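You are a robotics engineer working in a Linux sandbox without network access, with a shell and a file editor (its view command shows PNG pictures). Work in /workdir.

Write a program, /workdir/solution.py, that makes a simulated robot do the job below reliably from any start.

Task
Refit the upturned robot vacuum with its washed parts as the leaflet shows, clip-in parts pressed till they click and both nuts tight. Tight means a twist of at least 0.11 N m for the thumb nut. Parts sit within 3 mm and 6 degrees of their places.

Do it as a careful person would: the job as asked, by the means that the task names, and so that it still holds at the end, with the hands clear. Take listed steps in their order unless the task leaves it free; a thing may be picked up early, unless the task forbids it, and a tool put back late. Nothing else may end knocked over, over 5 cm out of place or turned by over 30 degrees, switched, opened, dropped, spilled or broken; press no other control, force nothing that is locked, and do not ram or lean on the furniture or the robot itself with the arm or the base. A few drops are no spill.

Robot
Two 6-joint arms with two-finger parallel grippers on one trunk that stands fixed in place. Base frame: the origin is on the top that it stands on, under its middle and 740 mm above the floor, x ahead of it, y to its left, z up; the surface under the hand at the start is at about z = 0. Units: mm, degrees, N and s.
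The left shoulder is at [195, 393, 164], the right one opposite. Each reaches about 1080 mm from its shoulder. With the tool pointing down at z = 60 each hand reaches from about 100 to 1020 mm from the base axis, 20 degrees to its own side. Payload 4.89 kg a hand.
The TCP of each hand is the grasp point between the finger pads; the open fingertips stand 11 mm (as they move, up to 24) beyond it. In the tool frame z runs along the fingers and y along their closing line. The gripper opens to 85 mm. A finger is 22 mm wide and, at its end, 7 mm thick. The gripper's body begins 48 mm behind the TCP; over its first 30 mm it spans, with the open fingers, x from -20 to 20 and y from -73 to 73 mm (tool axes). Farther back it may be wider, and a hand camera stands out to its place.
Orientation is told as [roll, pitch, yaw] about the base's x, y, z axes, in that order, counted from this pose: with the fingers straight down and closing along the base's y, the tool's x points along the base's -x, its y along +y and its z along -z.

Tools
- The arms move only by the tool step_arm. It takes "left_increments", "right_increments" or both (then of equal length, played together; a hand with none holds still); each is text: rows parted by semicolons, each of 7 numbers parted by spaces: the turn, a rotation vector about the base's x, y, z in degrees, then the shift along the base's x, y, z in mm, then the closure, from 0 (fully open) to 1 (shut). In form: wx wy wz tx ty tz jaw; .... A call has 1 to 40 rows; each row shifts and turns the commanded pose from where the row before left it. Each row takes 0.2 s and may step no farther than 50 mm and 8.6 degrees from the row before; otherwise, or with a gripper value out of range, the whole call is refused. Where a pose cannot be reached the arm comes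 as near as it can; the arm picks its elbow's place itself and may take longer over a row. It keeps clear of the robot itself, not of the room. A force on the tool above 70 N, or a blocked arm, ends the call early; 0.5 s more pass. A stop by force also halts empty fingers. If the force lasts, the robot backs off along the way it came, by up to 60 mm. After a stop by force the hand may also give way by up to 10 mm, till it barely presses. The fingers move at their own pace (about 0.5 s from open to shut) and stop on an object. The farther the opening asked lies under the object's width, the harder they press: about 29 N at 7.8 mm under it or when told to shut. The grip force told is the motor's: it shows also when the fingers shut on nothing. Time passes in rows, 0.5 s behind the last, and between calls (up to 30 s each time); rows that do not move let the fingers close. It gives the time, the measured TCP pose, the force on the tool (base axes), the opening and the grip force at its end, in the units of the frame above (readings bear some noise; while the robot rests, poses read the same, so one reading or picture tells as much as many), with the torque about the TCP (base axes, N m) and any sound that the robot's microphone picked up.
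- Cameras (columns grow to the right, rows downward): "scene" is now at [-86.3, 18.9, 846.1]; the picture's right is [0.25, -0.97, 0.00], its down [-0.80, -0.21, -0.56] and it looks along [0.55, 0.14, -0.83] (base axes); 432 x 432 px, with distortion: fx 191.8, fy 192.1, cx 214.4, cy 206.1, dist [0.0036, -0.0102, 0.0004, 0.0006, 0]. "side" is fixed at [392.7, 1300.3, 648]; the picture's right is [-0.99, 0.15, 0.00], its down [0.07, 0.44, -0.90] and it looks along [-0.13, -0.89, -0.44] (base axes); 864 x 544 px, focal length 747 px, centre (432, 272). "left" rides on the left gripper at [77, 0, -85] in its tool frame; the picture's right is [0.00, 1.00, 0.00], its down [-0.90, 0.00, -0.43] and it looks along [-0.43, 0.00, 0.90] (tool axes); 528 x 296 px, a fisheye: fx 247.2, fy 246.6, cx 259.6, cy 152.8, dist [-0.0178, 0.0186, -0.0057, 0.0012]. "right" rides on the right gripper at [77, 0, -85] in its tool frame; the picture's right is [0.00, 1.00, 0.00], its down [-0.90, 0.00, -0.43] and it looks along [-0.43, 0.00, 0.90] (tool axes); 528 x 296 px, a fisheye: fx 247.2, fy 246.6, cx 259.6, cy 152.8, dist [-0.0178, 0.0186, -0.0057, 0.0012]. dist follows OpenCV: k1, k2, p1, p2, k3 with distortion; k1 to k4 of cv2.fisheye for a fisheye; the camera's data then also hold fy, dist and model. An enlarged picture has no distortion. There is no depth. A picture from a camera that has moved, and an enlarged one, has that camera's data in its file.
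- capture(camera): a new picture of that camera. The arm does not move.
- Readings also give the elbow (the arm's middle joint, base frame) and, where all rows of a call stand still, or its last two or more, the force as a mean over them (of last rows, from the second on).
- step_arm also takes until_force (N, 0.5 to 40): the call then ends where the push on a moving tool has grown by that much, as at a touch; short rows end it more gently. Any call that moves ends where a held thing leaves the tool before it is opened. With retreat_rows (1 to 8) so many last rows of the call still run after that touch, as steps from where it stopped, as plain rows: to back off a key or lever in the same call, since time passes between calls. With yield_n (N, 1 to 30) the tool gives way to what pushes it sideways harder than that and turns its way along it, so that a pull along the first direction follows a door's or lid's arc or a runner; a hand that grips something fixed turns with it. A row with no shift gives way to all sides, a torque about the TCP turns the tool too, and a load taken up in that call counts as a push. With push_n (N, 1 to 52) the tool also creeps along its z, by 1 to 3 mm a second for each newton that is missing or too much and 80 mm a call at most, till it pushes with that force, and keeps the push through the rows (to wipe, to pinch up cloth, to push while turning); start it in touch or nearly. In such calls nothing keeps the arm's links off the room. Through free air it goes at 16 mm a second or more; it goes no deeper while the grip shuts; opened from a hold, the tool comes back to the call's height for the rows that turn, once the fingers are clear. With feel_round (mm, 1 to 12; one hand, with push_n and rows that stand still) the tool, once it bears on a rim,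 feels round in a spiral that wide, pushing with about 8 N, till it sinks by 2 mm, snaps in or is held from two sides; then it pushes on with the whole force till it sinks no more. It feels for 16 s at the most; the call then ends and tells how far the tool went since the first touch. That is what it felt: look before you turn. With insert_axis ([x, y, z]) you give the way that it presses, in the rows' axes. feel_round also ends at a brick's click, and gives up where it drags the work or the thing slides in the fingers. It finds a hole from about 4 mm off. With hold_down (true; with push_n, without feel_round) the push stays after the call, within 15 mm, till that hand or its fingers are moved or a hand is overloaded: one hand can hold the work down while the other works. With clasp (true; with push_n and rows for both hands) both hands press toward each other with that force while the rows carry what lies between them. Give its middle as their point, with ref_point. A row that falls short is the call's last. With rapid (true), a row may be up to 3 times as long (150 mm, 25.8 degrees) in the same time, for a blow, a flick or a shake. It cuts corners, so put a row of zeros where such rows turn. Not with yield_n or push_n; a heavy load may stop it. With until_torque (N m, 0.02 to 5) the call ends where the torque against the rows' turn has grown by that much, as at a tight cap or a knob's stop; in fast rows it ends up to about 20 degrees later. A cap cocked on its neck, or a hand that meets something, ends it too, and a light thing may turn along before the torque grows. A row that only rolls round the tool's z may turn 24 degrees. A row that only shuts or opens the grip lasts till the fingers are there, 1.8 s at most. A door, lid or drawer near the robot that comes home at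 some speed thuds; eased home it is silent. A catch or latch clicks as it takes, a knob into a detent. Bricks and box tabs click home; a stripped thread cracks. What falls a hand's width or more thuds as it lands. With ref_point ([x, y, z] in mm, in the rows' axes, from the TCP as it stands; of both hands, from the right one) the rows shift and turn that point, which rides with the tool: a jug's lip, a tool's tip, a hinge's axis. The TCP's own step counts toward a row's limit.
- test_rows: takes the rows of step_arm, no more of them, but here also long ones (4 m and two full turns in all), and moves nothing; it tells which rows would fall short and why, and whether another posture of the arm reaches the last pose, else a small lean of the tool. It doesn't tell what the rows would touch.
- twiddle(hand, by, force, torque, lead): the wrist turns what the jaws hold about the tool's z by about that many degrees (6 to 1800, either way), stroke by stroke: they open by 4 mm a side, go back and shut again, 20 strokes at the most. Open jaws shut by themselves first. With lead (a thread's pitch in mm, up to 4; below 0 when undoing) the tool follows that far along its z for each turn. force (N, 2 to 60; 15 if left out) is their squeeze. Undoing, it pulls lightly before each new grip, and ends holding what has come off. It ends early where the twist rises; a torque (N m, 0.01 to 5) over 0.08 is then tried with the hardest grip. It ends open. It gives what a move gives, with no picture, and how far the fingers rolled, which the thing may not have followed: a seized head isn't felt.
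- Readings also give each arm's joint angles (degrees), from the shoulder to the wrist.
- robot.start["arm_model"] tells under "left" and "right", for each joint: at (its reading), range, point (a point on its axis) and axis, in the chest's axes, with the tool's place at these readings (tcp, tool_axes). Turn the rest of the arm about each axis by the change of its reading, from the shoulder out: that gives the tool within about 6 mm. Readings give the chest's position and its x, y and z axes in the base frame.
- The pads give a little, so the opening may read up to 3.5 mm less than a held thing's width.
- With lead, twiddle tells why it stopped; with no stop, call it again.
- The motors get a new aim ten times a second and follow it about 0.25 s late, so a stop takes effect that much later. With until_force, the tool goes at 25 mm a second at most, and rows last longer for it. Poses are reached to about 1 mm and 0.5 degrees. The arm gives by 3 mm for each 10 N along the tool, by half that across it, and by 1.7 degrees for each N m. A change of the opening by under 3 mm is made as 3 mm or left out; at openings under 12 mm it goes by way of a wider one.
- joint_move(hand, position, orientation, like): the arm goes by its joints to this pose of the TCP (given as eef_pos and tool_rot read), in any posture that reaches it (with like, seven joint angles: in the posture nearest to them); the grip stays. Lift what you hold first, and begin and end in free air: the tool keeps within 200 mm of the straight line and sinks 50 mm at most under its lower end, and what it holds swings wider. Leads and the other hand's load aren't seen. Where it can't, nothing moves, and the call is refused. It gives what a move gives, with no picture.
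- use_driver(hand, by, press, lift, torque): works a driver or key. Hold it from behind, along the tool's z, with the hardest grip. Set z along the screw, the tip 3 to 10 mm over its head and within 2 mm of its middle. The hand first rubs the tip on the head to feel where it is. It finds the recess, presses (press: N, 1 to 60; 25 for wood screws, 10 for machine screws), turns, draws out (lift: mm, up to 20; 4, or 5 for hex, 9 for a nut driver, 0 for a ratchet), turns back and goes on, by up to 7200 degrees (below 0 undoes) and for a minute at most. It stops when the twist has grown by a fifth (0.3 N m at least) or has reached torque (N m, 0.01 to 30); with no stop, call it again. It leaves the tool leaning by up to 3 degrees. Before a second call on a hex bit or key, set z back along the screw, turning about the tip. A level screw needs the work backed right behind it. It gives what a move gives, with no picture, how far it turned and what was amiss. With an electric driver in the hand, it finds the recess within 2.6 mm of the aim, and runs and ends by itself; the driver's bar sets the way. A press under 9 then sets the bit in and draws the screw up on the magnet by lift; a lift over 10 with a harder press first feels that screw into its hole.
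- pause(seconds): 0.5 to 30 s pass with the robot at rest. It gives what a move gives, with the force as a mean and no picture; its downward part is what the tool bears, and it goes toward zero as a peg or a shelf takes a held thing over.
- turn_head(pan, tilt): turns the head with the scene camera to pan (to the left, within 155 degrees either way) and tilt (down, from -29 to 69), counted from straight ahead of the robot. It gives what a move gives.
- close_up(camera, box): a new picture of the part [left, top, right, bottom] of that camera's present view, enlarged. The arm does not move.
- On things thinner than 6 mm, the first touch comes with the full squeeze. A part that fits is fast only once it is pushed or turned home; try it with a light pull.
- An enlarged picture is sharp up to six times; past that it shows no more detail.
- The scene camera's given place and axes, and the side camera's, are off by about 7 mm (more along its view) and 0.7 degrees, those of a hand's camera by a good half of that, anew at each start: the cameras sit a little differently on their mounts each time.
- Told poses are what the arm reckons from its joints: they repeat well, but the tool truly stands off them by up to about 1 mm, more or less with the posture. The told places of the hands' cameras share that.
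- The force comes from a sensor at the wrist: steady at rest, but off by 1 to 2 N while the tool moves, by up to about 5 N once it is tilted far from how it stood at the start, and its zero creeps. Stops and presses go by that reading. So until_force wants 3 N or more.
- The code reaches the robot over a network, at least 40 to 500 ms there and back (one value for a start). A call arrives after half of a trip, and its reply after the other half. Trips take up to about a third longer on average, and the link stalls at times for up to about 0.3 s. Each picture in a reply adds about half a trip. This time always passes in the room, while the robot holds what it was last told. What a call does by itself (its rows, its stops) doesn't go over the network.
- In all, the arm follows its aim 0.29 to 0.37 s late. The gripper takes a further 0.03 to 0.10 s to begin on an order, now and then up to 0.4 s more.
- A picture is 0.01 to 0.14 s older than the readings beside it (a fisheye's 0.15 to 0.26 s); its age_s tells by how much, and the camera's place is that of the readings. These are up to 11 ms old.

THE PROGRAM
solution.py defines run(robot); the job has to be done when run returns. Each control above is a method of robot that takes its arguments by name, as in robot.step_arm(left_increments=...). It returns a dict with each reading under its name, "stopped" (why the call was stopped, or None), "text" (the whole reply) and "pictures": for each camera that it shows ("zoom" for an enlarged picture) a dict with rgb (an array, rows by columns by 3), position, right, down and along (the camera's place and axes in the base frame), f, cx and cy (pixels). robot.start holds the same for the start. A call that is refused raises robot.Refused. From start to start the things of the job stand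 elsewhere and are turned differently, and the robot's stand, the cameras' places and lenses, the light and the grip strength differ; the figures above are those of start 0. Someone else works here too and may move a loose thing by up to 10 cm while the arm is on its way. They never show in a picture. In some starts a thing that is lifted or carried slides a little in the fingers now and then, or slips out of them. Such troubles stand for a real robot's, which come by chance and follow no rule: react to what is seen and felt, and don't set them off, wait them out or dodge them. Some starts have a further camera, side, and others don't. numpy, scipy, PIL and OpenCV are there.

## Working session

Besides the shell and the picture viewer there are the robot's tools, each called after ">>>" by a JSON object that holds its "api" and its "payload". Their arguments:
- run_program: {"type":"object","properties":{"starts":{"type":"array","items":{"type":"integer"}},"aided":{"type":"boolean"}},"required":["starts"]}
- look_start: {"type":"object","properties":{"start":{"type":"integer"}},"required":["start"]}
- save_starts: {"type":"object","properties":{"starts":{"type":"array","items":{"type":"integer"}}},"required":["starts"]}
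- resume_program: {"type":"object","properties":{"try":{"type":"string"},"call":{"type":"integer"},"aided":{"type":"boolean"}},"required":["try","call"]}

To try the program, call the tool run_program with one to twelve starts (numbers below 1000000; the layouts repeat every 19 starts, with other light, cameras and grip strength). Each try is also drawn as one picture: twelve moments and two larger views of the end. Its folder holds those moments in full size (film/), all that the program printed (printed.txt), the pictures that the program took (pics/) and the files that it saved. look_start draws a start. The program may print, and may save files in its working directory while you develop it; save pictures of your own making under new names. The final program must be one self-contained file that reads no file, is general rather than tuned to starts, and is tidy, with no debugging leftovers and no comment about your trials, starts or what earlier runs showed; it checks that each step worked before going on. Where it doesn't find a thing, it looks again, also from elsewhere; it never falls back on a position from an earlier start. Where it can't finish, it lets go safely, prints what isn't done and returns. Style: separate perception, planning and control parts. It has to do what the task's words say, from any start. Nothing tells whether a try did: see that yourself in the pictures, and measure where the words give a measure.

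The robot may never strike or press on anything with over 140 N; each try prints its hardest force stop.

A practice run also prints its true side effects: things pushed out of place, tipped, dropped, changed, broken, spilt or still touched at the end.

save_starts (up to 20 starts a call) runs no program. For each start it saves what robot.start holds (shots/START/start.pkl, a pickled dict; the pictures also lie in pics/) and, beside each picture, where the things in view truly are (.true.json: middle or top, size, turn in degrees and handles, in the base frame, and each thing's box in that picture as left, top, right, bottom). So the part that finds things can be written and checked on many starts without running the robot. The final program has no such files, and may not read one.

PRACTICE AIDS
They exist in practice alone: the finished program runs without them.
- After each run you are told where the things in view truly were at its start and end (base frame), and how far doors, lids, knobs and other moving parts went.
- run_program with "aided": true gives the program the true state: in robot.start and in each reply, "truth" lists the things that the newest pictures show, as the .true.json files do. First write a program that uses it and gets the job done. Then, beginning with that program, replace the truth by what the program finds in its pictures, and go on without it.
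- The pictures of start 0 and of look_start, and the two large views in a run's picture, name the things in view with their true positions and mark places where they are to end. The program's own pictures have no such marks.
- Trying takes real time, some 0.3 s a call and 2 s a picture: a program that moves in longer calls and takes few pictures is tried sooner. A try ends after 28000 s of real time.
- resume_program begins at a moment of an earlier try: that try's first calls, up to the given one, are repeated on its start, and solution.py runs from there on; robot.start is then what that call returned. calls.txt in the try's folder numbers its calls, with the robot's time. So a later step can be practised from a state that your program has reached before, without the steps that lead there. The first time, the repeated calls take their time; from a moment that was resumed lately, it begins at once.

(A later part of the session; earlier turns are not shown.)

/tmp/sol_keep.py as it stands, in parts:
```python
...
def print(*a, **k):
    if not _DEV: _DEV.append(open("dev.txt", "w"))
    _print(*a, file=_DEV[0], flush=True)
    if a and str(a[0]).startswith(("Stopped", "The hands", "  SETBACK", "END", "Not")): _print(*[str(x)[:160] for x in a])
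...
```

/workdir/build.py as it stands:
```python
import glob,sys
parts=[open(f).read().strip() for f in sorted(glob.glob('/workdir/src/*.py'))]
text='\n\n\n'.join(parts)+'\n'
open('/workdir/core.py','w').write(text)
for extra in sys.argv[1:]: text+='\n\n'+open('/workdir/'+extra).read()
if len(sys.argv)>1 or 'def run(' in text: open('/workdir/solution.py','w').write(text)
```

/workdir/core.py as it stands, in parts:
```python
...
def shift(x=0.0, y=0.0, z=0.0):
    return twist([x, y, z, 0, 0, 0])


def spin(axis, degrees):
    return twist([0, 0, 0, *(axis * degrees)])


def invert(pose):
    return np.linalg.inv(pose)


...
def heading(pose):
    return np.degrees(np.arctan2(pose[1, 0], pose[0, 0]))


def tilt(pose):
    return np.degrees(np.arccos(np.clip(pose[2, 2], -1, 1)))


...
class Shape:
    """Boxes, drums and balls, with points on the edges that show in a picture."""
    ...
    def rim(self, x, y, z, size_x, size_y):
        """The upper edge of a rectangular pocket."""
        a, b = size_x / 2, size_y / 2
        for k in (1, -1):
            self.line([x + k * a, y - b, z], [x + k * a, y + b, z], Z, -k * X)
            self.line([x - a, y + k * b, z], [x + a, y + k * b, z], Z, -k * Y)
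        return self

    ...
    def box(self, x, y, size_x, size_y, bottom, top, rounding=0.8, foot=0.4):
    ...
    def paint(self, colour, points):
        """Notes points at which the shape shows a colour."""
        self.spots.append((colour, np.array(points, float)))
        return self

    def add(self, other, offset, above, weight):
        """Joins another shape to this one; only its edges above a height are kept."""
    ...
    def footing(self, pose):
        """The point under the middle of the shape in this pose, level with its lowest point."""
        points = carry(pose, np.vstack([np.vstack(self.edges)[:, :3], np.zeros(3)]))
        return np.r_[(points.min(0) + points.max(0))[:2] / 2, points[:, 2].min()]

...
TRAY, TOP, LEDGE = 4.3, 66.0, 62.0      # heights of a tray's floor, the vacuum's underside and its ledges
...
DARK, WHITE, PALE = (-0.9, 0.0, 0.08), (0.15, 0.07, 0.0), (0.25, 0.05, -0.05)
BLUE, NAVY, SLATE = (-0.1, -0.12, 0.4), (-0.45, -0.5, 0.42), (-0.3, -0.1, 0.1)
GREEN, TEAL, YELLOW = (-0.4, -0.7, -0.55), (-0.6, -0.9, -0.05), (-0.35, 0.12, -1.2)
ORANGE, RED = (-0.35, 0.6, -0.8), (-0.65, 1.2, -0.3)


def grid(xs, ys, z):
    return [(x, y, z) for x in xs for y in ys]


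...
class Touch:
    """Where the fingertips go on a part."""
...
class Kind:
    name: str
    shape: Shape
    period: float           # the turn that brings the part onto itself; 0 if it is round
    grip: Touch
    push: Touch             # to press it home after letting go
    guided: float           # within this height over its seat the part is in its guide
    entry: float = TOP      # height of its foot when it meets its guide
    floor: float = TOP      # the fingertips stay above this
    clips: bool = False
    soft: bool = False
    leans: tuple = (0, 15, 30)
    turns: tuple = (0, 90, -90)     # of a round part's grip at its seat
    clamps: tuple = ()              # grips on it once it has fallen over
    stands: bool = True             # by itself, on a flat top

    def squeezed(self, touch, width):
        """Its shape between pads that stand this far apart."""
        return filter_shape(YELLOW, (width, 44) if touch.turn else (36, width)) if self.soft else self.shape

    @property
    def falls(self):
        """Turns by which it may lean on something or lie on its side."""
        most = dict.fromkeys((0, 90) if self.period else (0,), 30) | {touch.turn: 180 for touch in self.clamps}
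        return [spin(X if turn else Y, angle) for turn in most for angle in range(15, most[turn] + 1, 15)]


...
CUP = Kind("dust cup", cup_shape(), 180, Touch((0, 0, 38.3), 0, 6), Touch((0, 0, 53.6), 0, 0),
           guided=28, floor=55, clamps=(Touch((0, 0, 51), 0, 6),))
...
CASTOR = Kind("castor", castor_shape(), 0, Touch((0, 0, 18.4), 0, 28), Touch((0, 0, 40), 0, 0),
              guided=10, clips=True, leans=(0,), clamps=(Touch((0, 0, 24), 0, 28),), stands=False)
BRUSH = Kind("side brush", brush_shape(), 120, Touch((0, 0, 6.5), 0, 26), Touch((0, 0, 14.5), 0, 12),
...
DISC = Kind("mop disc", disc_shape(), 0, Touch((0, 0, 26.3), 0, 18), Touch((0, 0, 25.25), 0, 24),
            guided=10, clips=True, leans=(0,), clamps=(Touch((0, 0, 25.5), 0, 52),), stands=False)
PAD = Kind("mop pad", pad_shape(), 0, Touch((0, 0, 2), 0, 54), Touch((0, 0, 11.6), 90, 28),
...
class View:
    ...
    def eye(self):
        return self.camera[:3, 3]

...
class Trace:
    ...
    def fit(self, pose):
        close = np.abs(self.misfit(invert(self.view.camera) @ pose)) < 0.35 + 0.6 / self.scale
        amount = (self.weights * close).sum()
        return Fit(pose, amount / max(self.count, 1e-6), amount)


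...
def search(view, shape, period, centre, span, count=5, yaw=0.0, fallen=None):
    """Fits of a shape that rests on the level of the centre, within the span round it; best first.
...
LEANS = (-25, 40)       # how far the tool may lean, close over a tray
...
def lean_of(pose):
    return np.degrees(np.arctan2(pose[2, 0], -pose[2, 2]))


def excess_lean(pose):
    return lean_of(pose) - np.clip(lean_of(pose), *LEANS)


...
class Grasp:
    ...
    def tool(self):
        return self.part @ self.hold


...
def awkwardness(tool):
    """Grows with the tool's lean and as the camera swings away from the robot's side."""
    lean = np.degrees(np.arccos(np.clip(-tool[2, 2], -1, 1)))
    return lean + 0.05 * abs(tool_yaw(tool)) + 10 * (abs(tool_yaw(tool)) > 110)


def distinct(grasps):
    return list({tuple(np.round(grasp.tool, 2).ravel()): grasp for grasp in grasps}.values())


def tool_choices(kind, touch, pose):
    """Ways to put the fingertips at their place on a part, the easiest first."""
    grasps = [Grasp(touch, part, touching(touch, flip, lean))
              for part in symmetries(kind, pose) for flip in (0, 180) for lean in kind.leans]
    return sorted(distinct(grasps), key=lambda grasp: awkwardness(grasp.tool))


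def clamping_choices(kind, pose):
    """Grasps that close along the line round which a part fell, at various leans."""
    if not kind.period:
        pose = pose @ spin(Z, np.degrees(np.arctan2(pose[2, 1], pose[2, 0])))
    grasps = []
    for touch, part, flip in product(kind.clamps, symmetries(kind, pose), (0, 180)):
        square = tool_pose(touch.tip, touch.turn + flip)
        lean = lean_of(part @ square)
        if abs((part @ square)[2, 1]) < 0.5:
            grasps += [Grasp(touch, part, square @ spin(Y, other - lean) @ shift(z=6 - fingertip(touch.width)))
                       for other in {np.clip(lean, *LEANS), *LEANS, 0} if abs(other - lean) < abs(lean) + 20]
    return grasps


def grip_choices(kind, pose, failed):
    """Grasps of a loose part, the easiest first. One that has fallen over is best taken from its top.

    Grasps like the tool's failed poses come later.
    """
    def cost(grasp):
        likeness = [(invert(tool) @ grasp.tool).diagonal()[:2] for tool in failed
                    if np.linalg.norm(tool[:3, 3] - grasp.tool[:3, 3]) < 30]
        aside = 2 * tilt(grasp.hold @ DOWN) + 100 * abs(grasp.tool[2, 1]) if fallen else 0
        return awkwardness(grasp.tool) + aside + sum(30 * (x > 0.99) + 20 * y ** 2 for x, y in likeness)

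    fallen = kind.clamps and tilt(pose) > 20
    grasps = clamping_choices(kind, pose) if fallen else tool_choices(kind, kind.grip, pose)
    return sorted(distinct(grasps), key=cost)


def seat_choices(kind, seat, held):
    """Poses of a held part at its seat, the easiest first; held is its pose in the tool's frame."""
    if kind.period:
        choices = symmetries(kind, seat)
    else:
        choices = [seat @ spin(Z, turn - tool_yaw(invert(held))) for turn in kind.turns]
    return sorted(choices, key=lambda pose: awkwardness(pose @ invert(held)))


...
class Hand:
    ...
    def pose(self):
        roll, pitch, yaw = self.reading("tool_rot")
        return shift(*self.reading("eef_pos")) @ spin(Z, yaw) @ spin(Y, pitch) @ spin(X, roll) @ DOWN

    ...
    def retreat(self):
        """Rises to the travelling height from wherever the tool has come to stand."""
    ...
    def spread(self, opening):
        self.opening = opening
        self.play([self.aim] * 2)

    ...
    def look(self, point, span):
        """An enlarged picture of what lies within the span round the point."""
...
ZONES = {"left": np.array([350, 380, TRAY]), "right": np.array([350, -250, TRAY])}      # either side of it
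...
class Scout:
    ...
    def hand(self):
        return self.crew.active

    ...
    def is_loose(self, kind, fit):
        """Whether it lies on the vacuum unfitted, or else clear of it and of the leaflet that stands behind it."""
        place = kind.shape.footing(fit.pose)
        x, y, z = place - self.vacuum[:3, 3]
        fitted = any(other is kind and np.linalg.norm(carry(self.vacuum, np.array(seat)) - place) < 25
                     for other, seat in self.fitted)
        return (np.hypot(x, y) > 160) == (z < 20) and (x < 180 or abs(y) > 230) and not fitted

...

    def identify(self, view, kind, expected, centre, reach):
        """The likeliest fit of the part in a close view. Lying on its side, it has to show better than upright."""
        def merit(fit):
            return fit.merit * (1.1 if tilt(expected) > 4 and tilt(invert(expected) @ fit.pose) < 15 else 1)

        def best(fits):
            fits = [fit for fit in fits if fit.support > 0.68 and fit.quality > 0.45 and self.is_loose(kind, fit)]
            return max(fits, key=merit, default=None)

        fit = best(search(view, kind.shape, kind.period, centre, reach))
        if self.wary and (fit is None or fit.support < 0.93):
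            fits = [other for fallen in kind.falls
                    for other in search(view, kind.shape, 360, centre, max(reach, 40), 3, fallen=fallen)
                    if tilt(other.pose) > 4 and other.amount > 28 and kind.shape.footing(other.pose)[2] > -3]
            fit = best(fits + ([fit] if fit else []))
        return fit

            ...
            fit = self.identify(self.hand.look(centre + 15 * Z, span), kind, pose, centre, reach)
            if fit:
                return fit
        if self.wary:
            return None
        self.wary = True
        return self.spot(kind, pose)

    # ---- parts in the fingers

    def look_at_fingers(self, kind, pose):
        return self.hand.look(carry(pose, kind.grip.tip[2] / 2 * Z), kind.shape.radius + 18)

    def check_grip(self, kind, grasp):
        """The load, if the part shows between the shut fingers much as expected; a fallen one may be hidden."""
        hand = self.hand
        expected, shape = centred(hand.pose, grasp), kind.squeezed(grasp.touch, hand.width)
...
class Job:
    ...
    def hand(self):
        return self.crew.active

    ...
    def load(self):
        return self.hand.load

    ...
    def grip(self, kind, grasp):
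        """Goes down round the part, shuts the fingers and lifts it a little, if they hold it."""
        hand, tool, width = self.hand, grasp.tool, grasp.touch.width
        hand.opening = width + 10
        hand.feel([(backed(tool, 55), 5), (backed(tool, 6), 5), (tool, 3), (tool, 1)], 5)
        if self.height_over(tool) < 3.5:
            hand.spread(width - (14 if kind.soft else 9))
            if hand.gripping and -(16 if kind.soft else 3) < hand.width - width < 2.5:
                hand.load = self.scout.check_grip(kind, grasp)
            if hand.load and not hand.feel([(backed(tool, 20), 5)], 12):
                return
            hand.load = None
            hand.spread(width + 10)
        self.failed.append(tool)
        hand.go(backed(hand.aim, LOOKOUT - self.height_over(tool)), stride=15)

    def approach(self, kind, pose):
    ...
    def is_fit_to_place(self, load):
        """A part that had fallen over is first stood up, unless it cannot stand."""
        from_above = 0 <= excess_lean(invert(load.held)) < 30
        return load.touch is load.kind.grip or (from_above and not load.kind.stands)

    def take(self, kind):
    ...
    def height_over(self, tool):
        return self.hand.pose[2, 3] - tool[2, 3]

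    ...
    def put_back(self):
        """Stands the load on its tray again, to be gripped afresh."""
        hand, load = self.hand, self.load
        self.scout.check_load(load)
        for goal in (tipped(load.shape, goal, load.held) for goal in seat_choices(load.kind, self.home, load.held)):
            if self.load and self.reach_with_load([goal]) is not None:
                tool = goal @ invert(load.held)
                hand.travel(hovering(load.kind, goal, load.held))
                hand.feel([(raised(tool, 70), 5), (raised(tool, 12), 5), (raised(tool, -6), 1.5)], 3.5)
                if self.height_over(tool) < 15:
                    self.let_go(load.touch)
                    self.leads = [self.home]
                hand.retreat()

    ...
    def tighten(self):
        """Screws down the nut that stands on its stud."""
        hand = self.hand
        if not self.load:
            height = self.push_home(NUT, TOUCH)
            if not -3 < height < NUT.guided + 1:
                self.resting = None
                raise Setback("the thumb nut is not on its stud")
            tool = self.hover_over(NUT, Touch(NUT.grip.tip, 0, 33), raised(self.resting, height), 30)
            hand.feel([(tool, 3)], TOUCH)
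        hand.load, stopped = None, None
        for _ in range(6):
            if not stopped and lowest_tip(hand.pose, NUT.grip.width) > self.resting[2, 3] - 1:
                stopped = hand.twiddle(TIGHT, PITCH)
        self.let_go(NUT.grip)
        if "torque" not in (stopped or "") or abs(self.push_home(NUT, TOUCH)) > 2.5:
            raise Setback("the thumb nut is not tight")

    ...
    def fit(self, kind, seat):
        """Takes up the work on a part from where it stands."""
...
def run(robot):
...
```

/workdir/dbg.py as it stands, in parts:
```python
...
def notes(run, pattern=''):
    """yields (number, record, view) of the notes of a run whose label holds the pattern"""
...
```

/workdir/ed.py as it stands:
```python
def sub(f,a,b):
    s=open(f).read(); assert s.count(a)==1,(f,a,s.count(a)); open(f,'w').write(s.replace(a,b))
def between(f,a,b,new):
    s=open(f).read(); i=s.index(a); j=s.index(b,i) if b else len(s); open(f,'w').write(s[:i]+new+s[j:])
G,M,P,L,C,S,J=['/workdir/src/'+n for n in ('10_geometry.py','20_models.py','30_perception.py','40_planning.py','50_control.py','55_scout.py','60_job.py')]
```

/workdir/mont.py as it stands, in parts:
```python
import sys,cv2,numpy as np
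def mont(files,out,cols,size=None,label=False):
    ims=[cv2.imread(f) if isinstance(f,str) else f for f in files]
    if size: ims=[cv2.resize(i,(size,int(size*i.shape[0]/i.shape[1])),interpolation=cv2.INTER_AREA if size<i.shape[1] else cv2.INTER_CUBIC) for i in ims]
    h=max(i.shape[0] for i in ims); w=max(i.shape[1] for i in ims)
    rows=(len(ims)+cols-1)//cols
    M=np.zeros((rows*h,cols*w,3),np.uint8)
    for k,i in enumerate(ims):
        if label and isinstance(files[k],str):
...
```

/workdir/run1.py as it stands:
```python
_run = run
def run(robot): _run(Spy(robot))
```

```bash
cd /workdir; cat > t_cup.py <<'E'
from dbg import *
from multiprocessing import Pool
def new():
    shape = Shape().box(0, 0, 44, 104, 0, 36.8).rim(0, 0, 36.8, 38.4, 98.4)
    shape.box(0, 0, 38, 6, 35.4, 53.6, foot=0)
    return shape.paint((-0.8,-0.13,0.11), grid((-10, 10), (-40, -20, 20, 40), 36.8)).paint((-0.05,-0.1,0.08), grid((-12,0,12),(0,),53.6))
def job(run):
    out=[]; seen=set()
    truth=None
    for n,r,v in notes(run,'gripped dust cup'): truth=r['pose'][:2,3]; break
    if run.endswith('028_start12'): truth=np.array([505,-150])
    for n,r,v in notes(run,'rough dust cup'):
        if r['file'] in seen or n>21 and run.endswith('028_start12'): continue
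        seen.add(r['file']); side='left' if v.eye[1]>50 else 'right'
        line=run[5:]+' '+side
        for sh in (CUP.shape,new()):
            fits=search(v,sh,180,ZONES[side],200)
            t=[f.quality for f in fits if np.linalg.norm(f.pose[:2,3]-truth)<15]; o=[f.quality for f in fits if np.linalg.norm(f.pose[:2,3]-truth)>=15]
            line+='  | true %.2f false %.2f'%(max(t,default=0),max(o,default=0))
        out.append(line)
    return out
if __name__=='__main__':
    with Pool(6) as p:
        for o in p.map(job,sorted(glob.glob('runs/020_start*')+glob.glob('runs/028_start*'))): print('\n'.join(o))
E
nproc; timeout 550 python3 t_cup.py 2>&1 | head -60
```

```text
2
020_start19 right  | true 0.41 false 0.37  | true 0.57 false 0.35
020_start19 right  | true 0.52 false 0.35  | true 0.70 false 0.39
020_start20 right  | true 0.56 false 0.32  | true 0.67 false 0.34
020_start21 right  | true 0.50 false 0.41  | true 0.63 false 0.32
020_start23 right  | true 0.47 false 0.35  | true 0.61 false 0.26
020_start23 right  | true 0.54 false 0.35  | true 0.79 false 0.30
020_start24 left  | true 0.00 false 0.38  | true 0.00 false 0.29
020_start24 left  | true 0.00 false 0.31  | true 0.00 false 0.26
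020_start24 right  | true 0.43 false 0.35  | true 0.66 false 0.33
020_start24 right  | true 0.00 false 0.29  | true 0.00 false 0.33
020_start24 left  | true 0.00 false 0.35  | true 0.00 false 0.32
020_start24 right  | true 0.35 false 0.36  | true 0.68 false 0.36
020_start27 right  | true 0.53 false 0.38  | true 0.66 false 0.34
020_start29 right  | true 0.77 false 0.38  | true 0.81 false 0.39

020_start34 right  | true 0.60 false 0.33  | true 0.66 false 0.27
020_start35 right  | true 0.68 false 0.41  | true 0.73 false 0.38
020_start36 right  | true 0.63 false 0.33  | true 0.70 false 0.34
020_start37 right  | true 0.57 false 0.45  | true 0.79 false 0.45
028_start1 right  | true 0.53 false 0.41  | true 0.68 false 0.36
028_start12 right  | true 0.34 false 0.35  | true 0.56 false 0.27
028_start12 left  | true 0.00 false 0.36  | true 0.00 false 0.32
028_start12 right  | true 0.39 false 0.38  | true 0.60 false 0.29
028_start12 left  | true 0.00 false 0.32  | true 0.00 false 0.29
028_start12 left  | true 0.00 false 0.45  | true 0.00 false 0.37
028_start12 right  | true 0.44 false 0.38  | true 0.57 false 0.34
028_start12 right  | true 0.57 false 0.34  | true 0.53 false 0.27
028_start3 right  | true 0.73 false 0.35  | true 0.81 false 0.36
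028_start7 right  | true 0.31 false 0.51  | true 0.22 false 0.69
```

```bash
cd /workdir; for s in 1 7; do awk '/^== mop/{f=1} f' runs/028_start$s/dev.txt | grep -v "rough\|survey\|trouble\|RECOVER\|vs expected\|slide" | cut -c1-130 | sed 's/mop disc //; s/  */ /g' | head -75; echo; done
```

```text
== (-79, -97, 48.75) #503 t=936
 [97] spot [ 333.1 -137. 4.1 0. ] tilt 0.0 s0.94 n80 c0.86
 grip by right yaw 0 lean 0 #507
 [98] gripped [ 333.3 -136.2 4.2 179.9] tilt 0.1 s0.95 n46 c0.70
 INJECT tilt 29 #513
 SETBACK in put_in #514: the slipped out of the fingers
== (-79, -97, 48.75) #517 t=957
 [100] spot [ 440.4 -112.3 33.7 141.7] tilt 179.3 s1.00 n56 c0.87
 [101] spot [ 440. -115.5 -2.7 151.5] tilt 13.1 s0.89 n70 c0.74
 [102] spot [ 437.6 -112.6 37.3 -3.8] tilt 179.4 s0.98 n67 c0.72
 [103] spot [ 431.2 -114. 37.4 -166.9] tilt 166.2 s0.88 n34 c0.70
 grip by right yaw 76 lean 38 #532
 feel 5 True #533 [-5.7 1.3 28.1 0.1 -0.2 0.1] [0.4, -0.7, -1.0] 61.2
 GRIP FAILED #535 [-16.2 3.7 70.3 -0. -0.4 0. ] [0.2, -0.3, -1.1] 61.2
 [104] spot [ 441. -114.6 -2.3 173.8] tilt 13.7 s0.82 n63 c0.71
 [105] spot [ 437.3 -112.8 37.1 80.4] tilt 179.5 s0.99 n68 c0.89
 [106] spot [ 431.5 -116. -1.8 31.2] tilt 17.1 s0.87 n65 c0.80
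 [107] spot [ 437.1 -113. 37. -57.4] tilt 178.5 s0.94 n61 c0.71
 [108] spot [ 437.5 -112.8 37.7 -134. ] tilt 180.0 s1.00 n71 c0.76
 grip by right yaw -2 lean 26 #556
 feel 5 True #557 [-0.2 -0.3 3.5 0.4 0.4 -0.1] [-0.1, 0.3, -0.2] 61.2
 [109] gripped [ 438. -114.4 38.2 -1.6] tilt 179.3 s0.94 n58 c0.27
 PUT BACK
 [110] held [ 438.4 -114.7 53. -1.8] tilt 179.4 s0.84 n52 c0.27
 SETBACK in put_back #563: the slipped out of the fingers
== (-79, -97, 48.75) #566 t=1069
 [112] spot [319.1 -68.3 36.6 96.2] tilt 101.5 s0.75 n39 c0.59
 [113] MISSED [ 221.3 -128.1 36. 164.7] tilt 178.8 s1.00 n9 c0.80
 [114] spot [ 358.2 -294.7 4.1 0. ] tilt 0.1 s0.91 n82 c0.89
 [115] spot [ 357.9 -294.2 4.2 0. ] tilt 0.0 s0.82 n70 c0.83
 grip by right yaw 0 lean 0 #582
 [116] gripped [ 358.4 -293.5 4.2 179.8] tilt 0.0 s0.92 n41 c0.60
 [117] held [ 301.2 3.8 111.6 -179.7] tilt 0.0 s0.93 n42 c0.63
 [118] anchor [360.2 100.2 0.5 -0. ] tilt 0.0 s0.97 n148 c0.80
 feel 6 True #594 [-0.1 0.4 2.1 0. 0. 0.3] [0.0, -0.2, 0.9] 18.0
 HEARD #595 snap
 feel 38 True #595 [ 0.2 -0. 0.5 0. 0. 0.2] [-0.1, -0.4, 1.4] 18.0
 lower -> True
== (-79, 97, 48.75) #597 t=1180
 [122] spot [ 512.3 -105.9 6.4 -114.9] tilt 36.9 s0.92 n81 c0.62
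 [123] spot [ 512.3 -105.9 6.4 -114.9] tilt 36.9 s0.92 n81 c0.62
 [124] spot [ 512.9 -106.6 6.2 -142.4] tilt 35.2 s0.95 n69 c0.54
 grip by right yaw 63 lean 23 #615
 [125] gripped [ 512.2 -105.4 5.9 -114.7] tilt 36.0 s0.93 n51 c0.53
 INJECT tilt 18 #621
 SETBACK in put_in #622: the slipped out of the fingers
== (-79, 97, 48.75) #625 t=1223
 [127] spot [ 505.2 -107.8 9.7 -58.2] tilt 34.7 s0.79 n70 c0.53
 [128] spot [ 507.3 -105.8 5.9 -64.7] tilt 36.6 s0.91 n81 c0.53
 grip by right yaw -69 lean 37 #632
 [129] gripped [ 507.5 -105.4 6.2 -67.9] tilt 36.6 s0.95 n60 c0.42
 [130] held [301.5 197.6 112.1 -0.2] tilt 0.1 s0.93 n56 c0.51
 [131] anchor [359.9 100.4 0.7 -0.1] tilt 0.0 s0.98 n136 c0.80
 feel 6 True #644 [-0.2 -0. 2. 0.1 0. -0.1] [-0.1, 0.5, 1.2] 51.9
 HEARD #645 snap
 feel 38 True #645 [ 0. -0.2 0.7 0.1 -0.1 -0.1] [-0.2, 0.0, 1.3] 51.9
 lower -> True
END fitted 6 t=1272

== (-79, -97, 48.75) #267 t=498
 [59] spot [ 336.5 -286.3 4.2 0. ] tilt 0.0 s0.88 n76 c0.80
 grip by right yaw 0 lean 0 #279
 [60] gripped [ 336.3 -286.3 4.2 -179.9] tilt 0.2 s0.84 n45 c0.68
 INJECT tilt 30 #285
 SETBACK in put_in #286: the slipped out of the fingers
== (-79, -97, 48.75) #289 t=527
 [62] spot [ 279.9 -255.4 -2.6 0. ] tilt 17.8 s0.81 n70 c0.85
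 [63] spot [ 290.1 -255.7 37.8 28.3] tilt 167.7 s0.99 n65 c0.80
 [64] spot [ 289.8 -256.5 38.4 -11. ] tilt 169.8 s0.95 n68 c0.75
 grip by right yaw -30 lean 27 #302
 feel 5 True #303 [ 1.3 0.6 14.2 0.2 0.1 0.3] [-0.7, 0.5, 1.1] 61.6
 GRIP FAILED #304 [ 3. 4.5 72.1 0.1 0.2 0.2] [-0.5, -0.5, 0.5] 61.6
 [65] spot [ 285.5 -257. 38.4 164.7] tilt 178.1 s1.00 n41 c0.86
 grip by right yaw 84 lean 38 #314
 feel 5 True #315 [ 0.6 0.1 15.5 -0.2 -0.2 0.2] [-1.4, 2.0, 0.1] 61.6
 GRIP FAILED #316 [ 1.2 0.2 72.2 -0.2 -0.2 0.2] [-1.6, 2.7, 0.0] 61.6
 [66] spot [ 281.2 -253.2 37.2 -5.2] tilt 171.3 s1.00 n43 c0.85
 grip by right yaw 28 lean 31 #320
 [67] gripped [ 281.1 -254. 35.9 -152.1] tilt 171.3 s0.95 n26 c0.79
 PUT BACK
 [68] held [ 280.1 -254.1 53.1 -152.2] tilt 171.3 s1.00 n28 c0.77
 feel 3.5 True #328 [ 46. -35.9 31.6 -35.1 -56.3 -106.6] [-0.9, 1.2, 2.1] 52.4
 [69] put back [0. 0. 0. 0.] tilt 0.0 s0.00 n0 c1.00
 [70] spot [ 346.4 -312.5 37.9 -88.3] tilt 158.8 s0.92 n65 c0.70
 [71] spot [ 347.3 -312.7 37.7 -58.8] tilt 157.8 s0.94 n62 c0.73
 grip by right yaw 113 lean 39 #339
 [72] gripped [ 349.5 -312.6 37.1 -67.1] tilt 157.2 s0.97 n32 c0.59
 PUT BACK
 [73] held [ 348.8 -313.3 54.5 -67.5] tilt 157.1 s1.00 n32 c0.59
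 feel 3.5 True #347 [ -2.5 8. 34.9 -16.5 84.3 133.3] [-0.5, 1.9, 2.1] 50.9
 [74] put back [0. 0. 0. 0.] tilt 0.0 s0.00 n0 c1.00
 [75] spot [ 360.3 -316.3 37.6 73.5] tilt 174.9 s0.99 n67 c0.68
 [76] spot [ 362.8 -316.9 37.7 5. ] tilt 171.2 s0.99 n42 c0.85
 grip by right yaw -93 lean 42 #358
 feel 5 True #359 [ 1.2 -0.2 6.7 0.2 0. -0.2] [1.4, -2.7, 0.3] 61.2
 GRIP FAILED #360 [10.8 -0.5 70.8 0.2 0.2 -0.1] [1.2, -2.1, -2.1] 61.2
 SETBACK in take #360: the could not be gripped
== (-79, -97, 48.75) #363 t=667
 [81] spot [ 328.4 -122.4 4.2 0. ] tilt 0.0 s0.95 n82 c0.88
 grip by right yaw 0 lean 0 #375
 [82] gripped [ 328.2 -122. 4.2 -179.7] tilt 0.2 s0.96 n51 c0.69
 [83] held [ 301.7 3.1 111.8 -179.7] tilt 0.2 s0.97 n52 c0.71
 [84] anchor [361.8 101.7 0.5 -0.5] tilt 0.0 s0.91 n149 c0.80
 feel 6 True #385 [0.3 0.1 2. 0.2 0. 0.3] [0.3, 0.3, 1.3] 18.0
 HEARD #386 snap
 feel 38 True #386 [0.2 0. 0.2 0.1 0. 0.3] [0.1, 0.1, 2.1] 18.0
 lower -> True
== (-79, 97, 48.75) #388 t=706
 [92] spot [ 359.7 -316.8 37.7 -55.6] tilt 176.6 s0.99 n65 c0.86
 [93] spot [ 359.7 -316.8 37.7 -55.6] tilt 176.6 s0.99 n65 c0.86
 [94] spot [ 363.7 -317.9 38.6 -4. ] tilt 166.5 s0.99 n44 c0.84
 grip by right yaw -95 lean 45 #422
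 feel 5 True #423 [ 2.1 0.1 8.4 -0.1 -0.3 -0.2] [1.6, -1.8, -0.1] 61.2
 GRIP FAILED #424 [16.9 -1.7 70.3 -0.1 -0.1 -0.2] [1.4, -1.7, -2.7] 61.2
 [95] spot [ 359.3 -316.9 38. -167.5] tilt 175.3 s0.92 n64 c0.90
 [96] spot [ 358.7 -313.7 38.6 93.4] tilt 167.3 s0.98 n43 c0.91
 grip by right yaw -29 lean 39 #435
 feel 5 True #436 [ 0.9 1.3 6.8 0.2 -0.1 0.2] [0.7, 1.2, 0.2] 61.2
 GRIP FAILED #437 [ 6.7 13.2 70.2 0.1 -0. 0.2] [0.0, 1.5, -1.8] 61.2
 [97] spot [ 364.2 -315.3 38.4 26.3] tilt 164.1 s0.87 n50 c0.83
 grip by right yaw -98 lean 46 #441
 feel 5 True #442 [ 2.4 0.2 10.6 -0.1 -0.2 0.2] [1.0, -1.4, -1.2] 61.2
 GRIP FAILED #443 [16.1 -1.8 70.7 -0.2 -0.1 0.1] [1.7, -2.0, -2.5] 61.2
 SETBACK in take #443: the could not be gripped
== (-79, 97, 48.75) #446 t=791
 [106] spot [ 359.3 -317.1 37.7 26.7] tilt 176.3 s0.99 n65 c0.87
 [107] spot [ 362.1 -319.9 39. -32.1] tilt 168.5 s0.98 n41 c0.89
 grip by right yaw -17 lean 51 #478
 [108] gripped [ 361.2 -320.3 37.4 -17.3] tilt 168.2 s0.86 n22 c0.85
 PUT BACK
 [109] held [ 360.2 -320.2 55.4 -17.5] tilt 168.3 s0.84 n22 c0.85
 feel 3.5 True #487 [ -6.8 7.9 21.9 -67.9 -45.3 -64.7] [-1.2, 2.1, 1.8] 52.0
 [110] put back [0. 0. 0. 0.] tilt 0.0 s0.00 n0 c1.00
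 [111] spot [ 356.7 -324. 37.7 102.2] tilt 173.6 s0.99 n65 c0.89
```

```bash
cd /workdir; python3 - <<'E'
from ed import *
sub(M,'''BLUE, NAVY, SLATE = (-0.1, -0.12, 0.4), (-0.45, -0.5, 0.42), (-0.3, -0.1, 0.1)
GREEN, TEAL, YELLOW = (-0.4, -0.7, -0.55), (-0.6, -0.9, -0.05), (-0.35, 0.12, -1.2)
ORANGE, RED = (-0.35, 0.6, -0.8), (-0.65, 1.2, -0.3)
''','''BLUE, NAVY, TEAL = (-0.1, -0.12, 0.4), (-0.45, -0.5, 0.42), (-0.6, -0.9, -0.05)
GREEN, YELLOW, ORANGE = (-0.4, -0.7, -0.55), (-0.35, 0.12, -1.2), (-0.35, 0.6, -0.8)
RED, SLATE, SHADED_SLATE = (-0.65, 1.2, -0.3), (-0.05, -0.1, 0.08), (-0.8, -0.13, 0.11)
''')
sub(M,'''    shape.box(0, 0, 38, 6, 35.4, 53.6, foot=0)
    return shape.paint(SLATE, grid((-10, 10), (-40, -20, 20, 40), 36.8))
''','''    shape.box(0, 0, 38, 6, 35.4, 53.6, foot=0).paint(SLATE, grid((-12, 0, 12), (0,), 53.6))
    return shape.paint(SHADED_SLATE, grid((-10, 10), (-40, -20, 20, 40), 36.8))
''')
sub(M,'''    stands: bool = True             # by itself, on a flat top
''','''    slant: float = 0                # the tool may lean this far at the seat of a part that cannot be stood up
''')
sub(M,'clamps=(Touch((0, 0, 24), 0, 28),), stands=False)','clamps=(Touch((0, 0, 24), 0, 28),), slant=105)')
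sub(M,'clamps=(Touch((0, 0, 25.5), 0, 52),), stands=False)','clamps=(Touch((0, 0, 25.5), 0, 52),), slant=45)')
sub(J,'''        """A part that had fallen over is first stood up, unless it cannot stand."""
        from_above = 0 <= excess_lean(invert(load.held)) < 30
        return load.touch is load.kind.grip or (from_above and not load.kind.stands)
''','''        """A part that had fallen over is first stood up, unless it cannot stand."""
        slant = load.kind.slant
        return load.touch is load.kind.grip or (slant and LEANS[0] - 5 < lean_of(invert(load.held)) < slant)
''')
sub(J,'''        self.failed.append(tool)
''','''        self.failed.append(tool)
        self.scout.wary = True
''')
sub(J,'if self.height_over(tool) < 15:','if self.height_over(tool) < 20:')
sub(J,'''        if not self.load:
            hand.spread(hand.width + 8)
        hand.retreat()
''','''        if not self.load:
            hand.spread(hand.width + 8)
        if self.failed and not self.leads:
            self.leads = [self.home]
        hand.retreat()
''')
between(L,'def grip_choices','def seat_choices','''def grip_choices(kind, pose, failed):
    """Grasps of a loose part, the easiest first; those like the tool's failed poses come later."""
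    def cost(grasp):
        likeness = [(invert(tool) @ grasp.tool).diagonal()[:2] for tool in failed
                    if np.linalg.norm(tool[:3, 3] - grasp.tool[:3, 3]) < 30]
        return awkwardness(grasp.tool) + sum(30 * (x > 0.99) + 20 * y ** 2 for x, y in likeness)

    def righting(grasp):
        """Grows with the lean that stands the part up, most where that puts the camera under the tool."""
        lean = lean_of(grasp.hold)
        return 2 * abs(lean) + 200 * (lean < -55) + 100 * abs(grasp.tool[2, 1])

    if kind.clamps and tilt(pose) > 20:
        return sorted(clamping_choices(kind, pose), key=lambda grasp: cost(grasp) + righting(grasp))
    return sorted(tool_choices(kind, kind.grip, pose), key=cost)


''')
sub(L,'''if abs(other - lean) < abs(lean) + 20]
    return grasps
''','''if abs(other - lean) < abs(lean) + 20]
    return distinct(grasps)
''')
between(S,'    def identify','    # ---- parts in the fingers','''    def sightings(self, view, kind, centre, reach):
        """Credible fits of the part in a close view. Lying on its side, it has to show better than upright."""
        fits = [fit for fit in search(view, kind.shape, kind.period, centre, reach) if fit.support > 0.68]
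        if self.wary and not any(fit.support > 0.93 for fit in fits):
            fits += [fit for fallen in kind.falls for fit in search(view, kind.shape, 360, centre, reach, 3, fallen=fallen)
                     if fit.support > 0.77 and fit.amount > 28 and tilt(fit.pose) > 4
                     and kind.shape.footing(fit.pose)[2] > -1.5]
        return [fit for fit in fits if fit.quality > 0.45 and self.is_loose(kind, fit)]

    def spot(self, kind, pose):
        """Looks for the part where it is expected, then in all that the camera sees from here."""
        def merit(fit):
            lies_as_before = tilt(pose) > 4 and tilt(invert(pose) @ fit.pose) < 15
            return fit.merit * (1.1 if lies_as_before else 1)

        self.visited.append((kind, pose[:3, 3]))
        centre = kind.shape.footing(pose)
        centre[2] = TRAY if centre[2] < 20 else centre[2]
        near, fits = 40 if self.wary else 25, []
        for span, reach in ((kind.shape.radius + near + 15, near), (220, 130)):
            if not any(fit.support > 0.85 or not self.wary for fit in fits):
                fits += self.sightings(self.hand.look(centre + 15 * Z, span), kind, centre, reach)
        return max(fits, key=merit, default=None)

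''')
E
python3 build.py dev.py hooks.py run1.py; python3 -c "import solution"; awk 'length>120' core.py; grep -n "stands" src/*
```

```text
            fits += [fit for fallen in kind.falls for fit in search(view, kind.shape, 360, centre, reach, 3, fallen=fallen)
                self.home = shift(*planned[:2, 3], TRAY) @ spin(Z, heading(planned)) if tilt(planned) > 4 else grasp.part
src/10_geometry.py:3:Units are mm, degrees and N. Poses are 4 x 4 matrices. The vacuum's frame stands on the table
src/30_perception.py:234:    It stands upright, unless the turn by which it has fallen over is given.
src/40_planning.py:95:        """Grows with the lean that stands the part up, most where that puts the camera under the tool."""
src/50_control.py:108:        """Takes out what the tool stands off its aim by more than this."""
src/55_scout.py:110:        """Whether it lies on the vacuum unfitted, or else clear of it and of the leaflet that stands behind it."""
src/60_job.py:227:        """Pushes on a part in its guide with the fingertips. Returns how high it then stands over its seat."""
src/60_job.py:238:        """Screws down the nut that stands on its stud."""
src/60_job.py:324:        """Takes up the work on a part from where it stands."""
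```

```bash
cd /workdir; python3 - <<'E'
from ed import *
sub(S,'''            fits += [fit for fallen in kind.falls for fit in search(view, kind.shape, 360, centre, reach, 3, fallen=fallen)
''','''            fits += [fit for fallen in kind.falls
                     for fit in search(view, kind.shape, 360, centre, reach, 3, fallen=fallen)
''')
sub(J,'''                self.home = shift(*planned[:2, 3], TRAY) @ spin(Z, heading(planned)) if tilt(planned) > 4 else grasp.part
''','''                upright = shift(*planned[:2, 3], TRAY) @ spin(Z, heading(planned))
                self.home = upright if tilt(planned) > 4 else grasp.part
''')
E
python3 build.py dev.py hooks.py run1.py; python3 -c "import solution"; awk 'length>120' core.py; cat stats.py
```

```text
import re,sys,glob,collections,numpy as np
run=sys.argv[1]
S=collections.defaultdict(lambda: collections.defaultdict(list))
for f in sorted(glob.glob(f'runs/{run}_start*/dev.txt')):
    part=None
    for l in open(f):
        m=re.match(r'== (.*?) \(',l)
        if m: part=m.group(1); S[part]['n'].append(1)
        m=re.match(r'\s+\[\d+\] (rough|spot|gripped|held|anchor|seated) .* s([\d.]+) n(\d+) c([\d.]+)',l)
        if m and part:
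            S[part][m.group(1)].append(float(m.group(2)))
            if m.group(1) in('spot','seated'): S[part][m.group(1)+'_c'].append(float(m.group(4)))
        if 'HEARD' in l and 'snap' in l: S[part]['snap'].append(1)
        m=re.match(r'\s+pushed to (.*)',l)
        if m: S[part]['push'].append(float(m.group(1)))
for p,d in S.items():
    print('%-15s n%d snaps%d'%(p,len(d['n']),len(d['snap'])),' '.join('%s %.2f/%.2f'%(k,np.min(d[k]),np.median(d[k])) for k in ('rough','spot','spot_c','gripped','held','anchor','seated','seated_c') if d[k]), 'push',(min(d['push']),max(d['push'])) if d['push'] else '')
```

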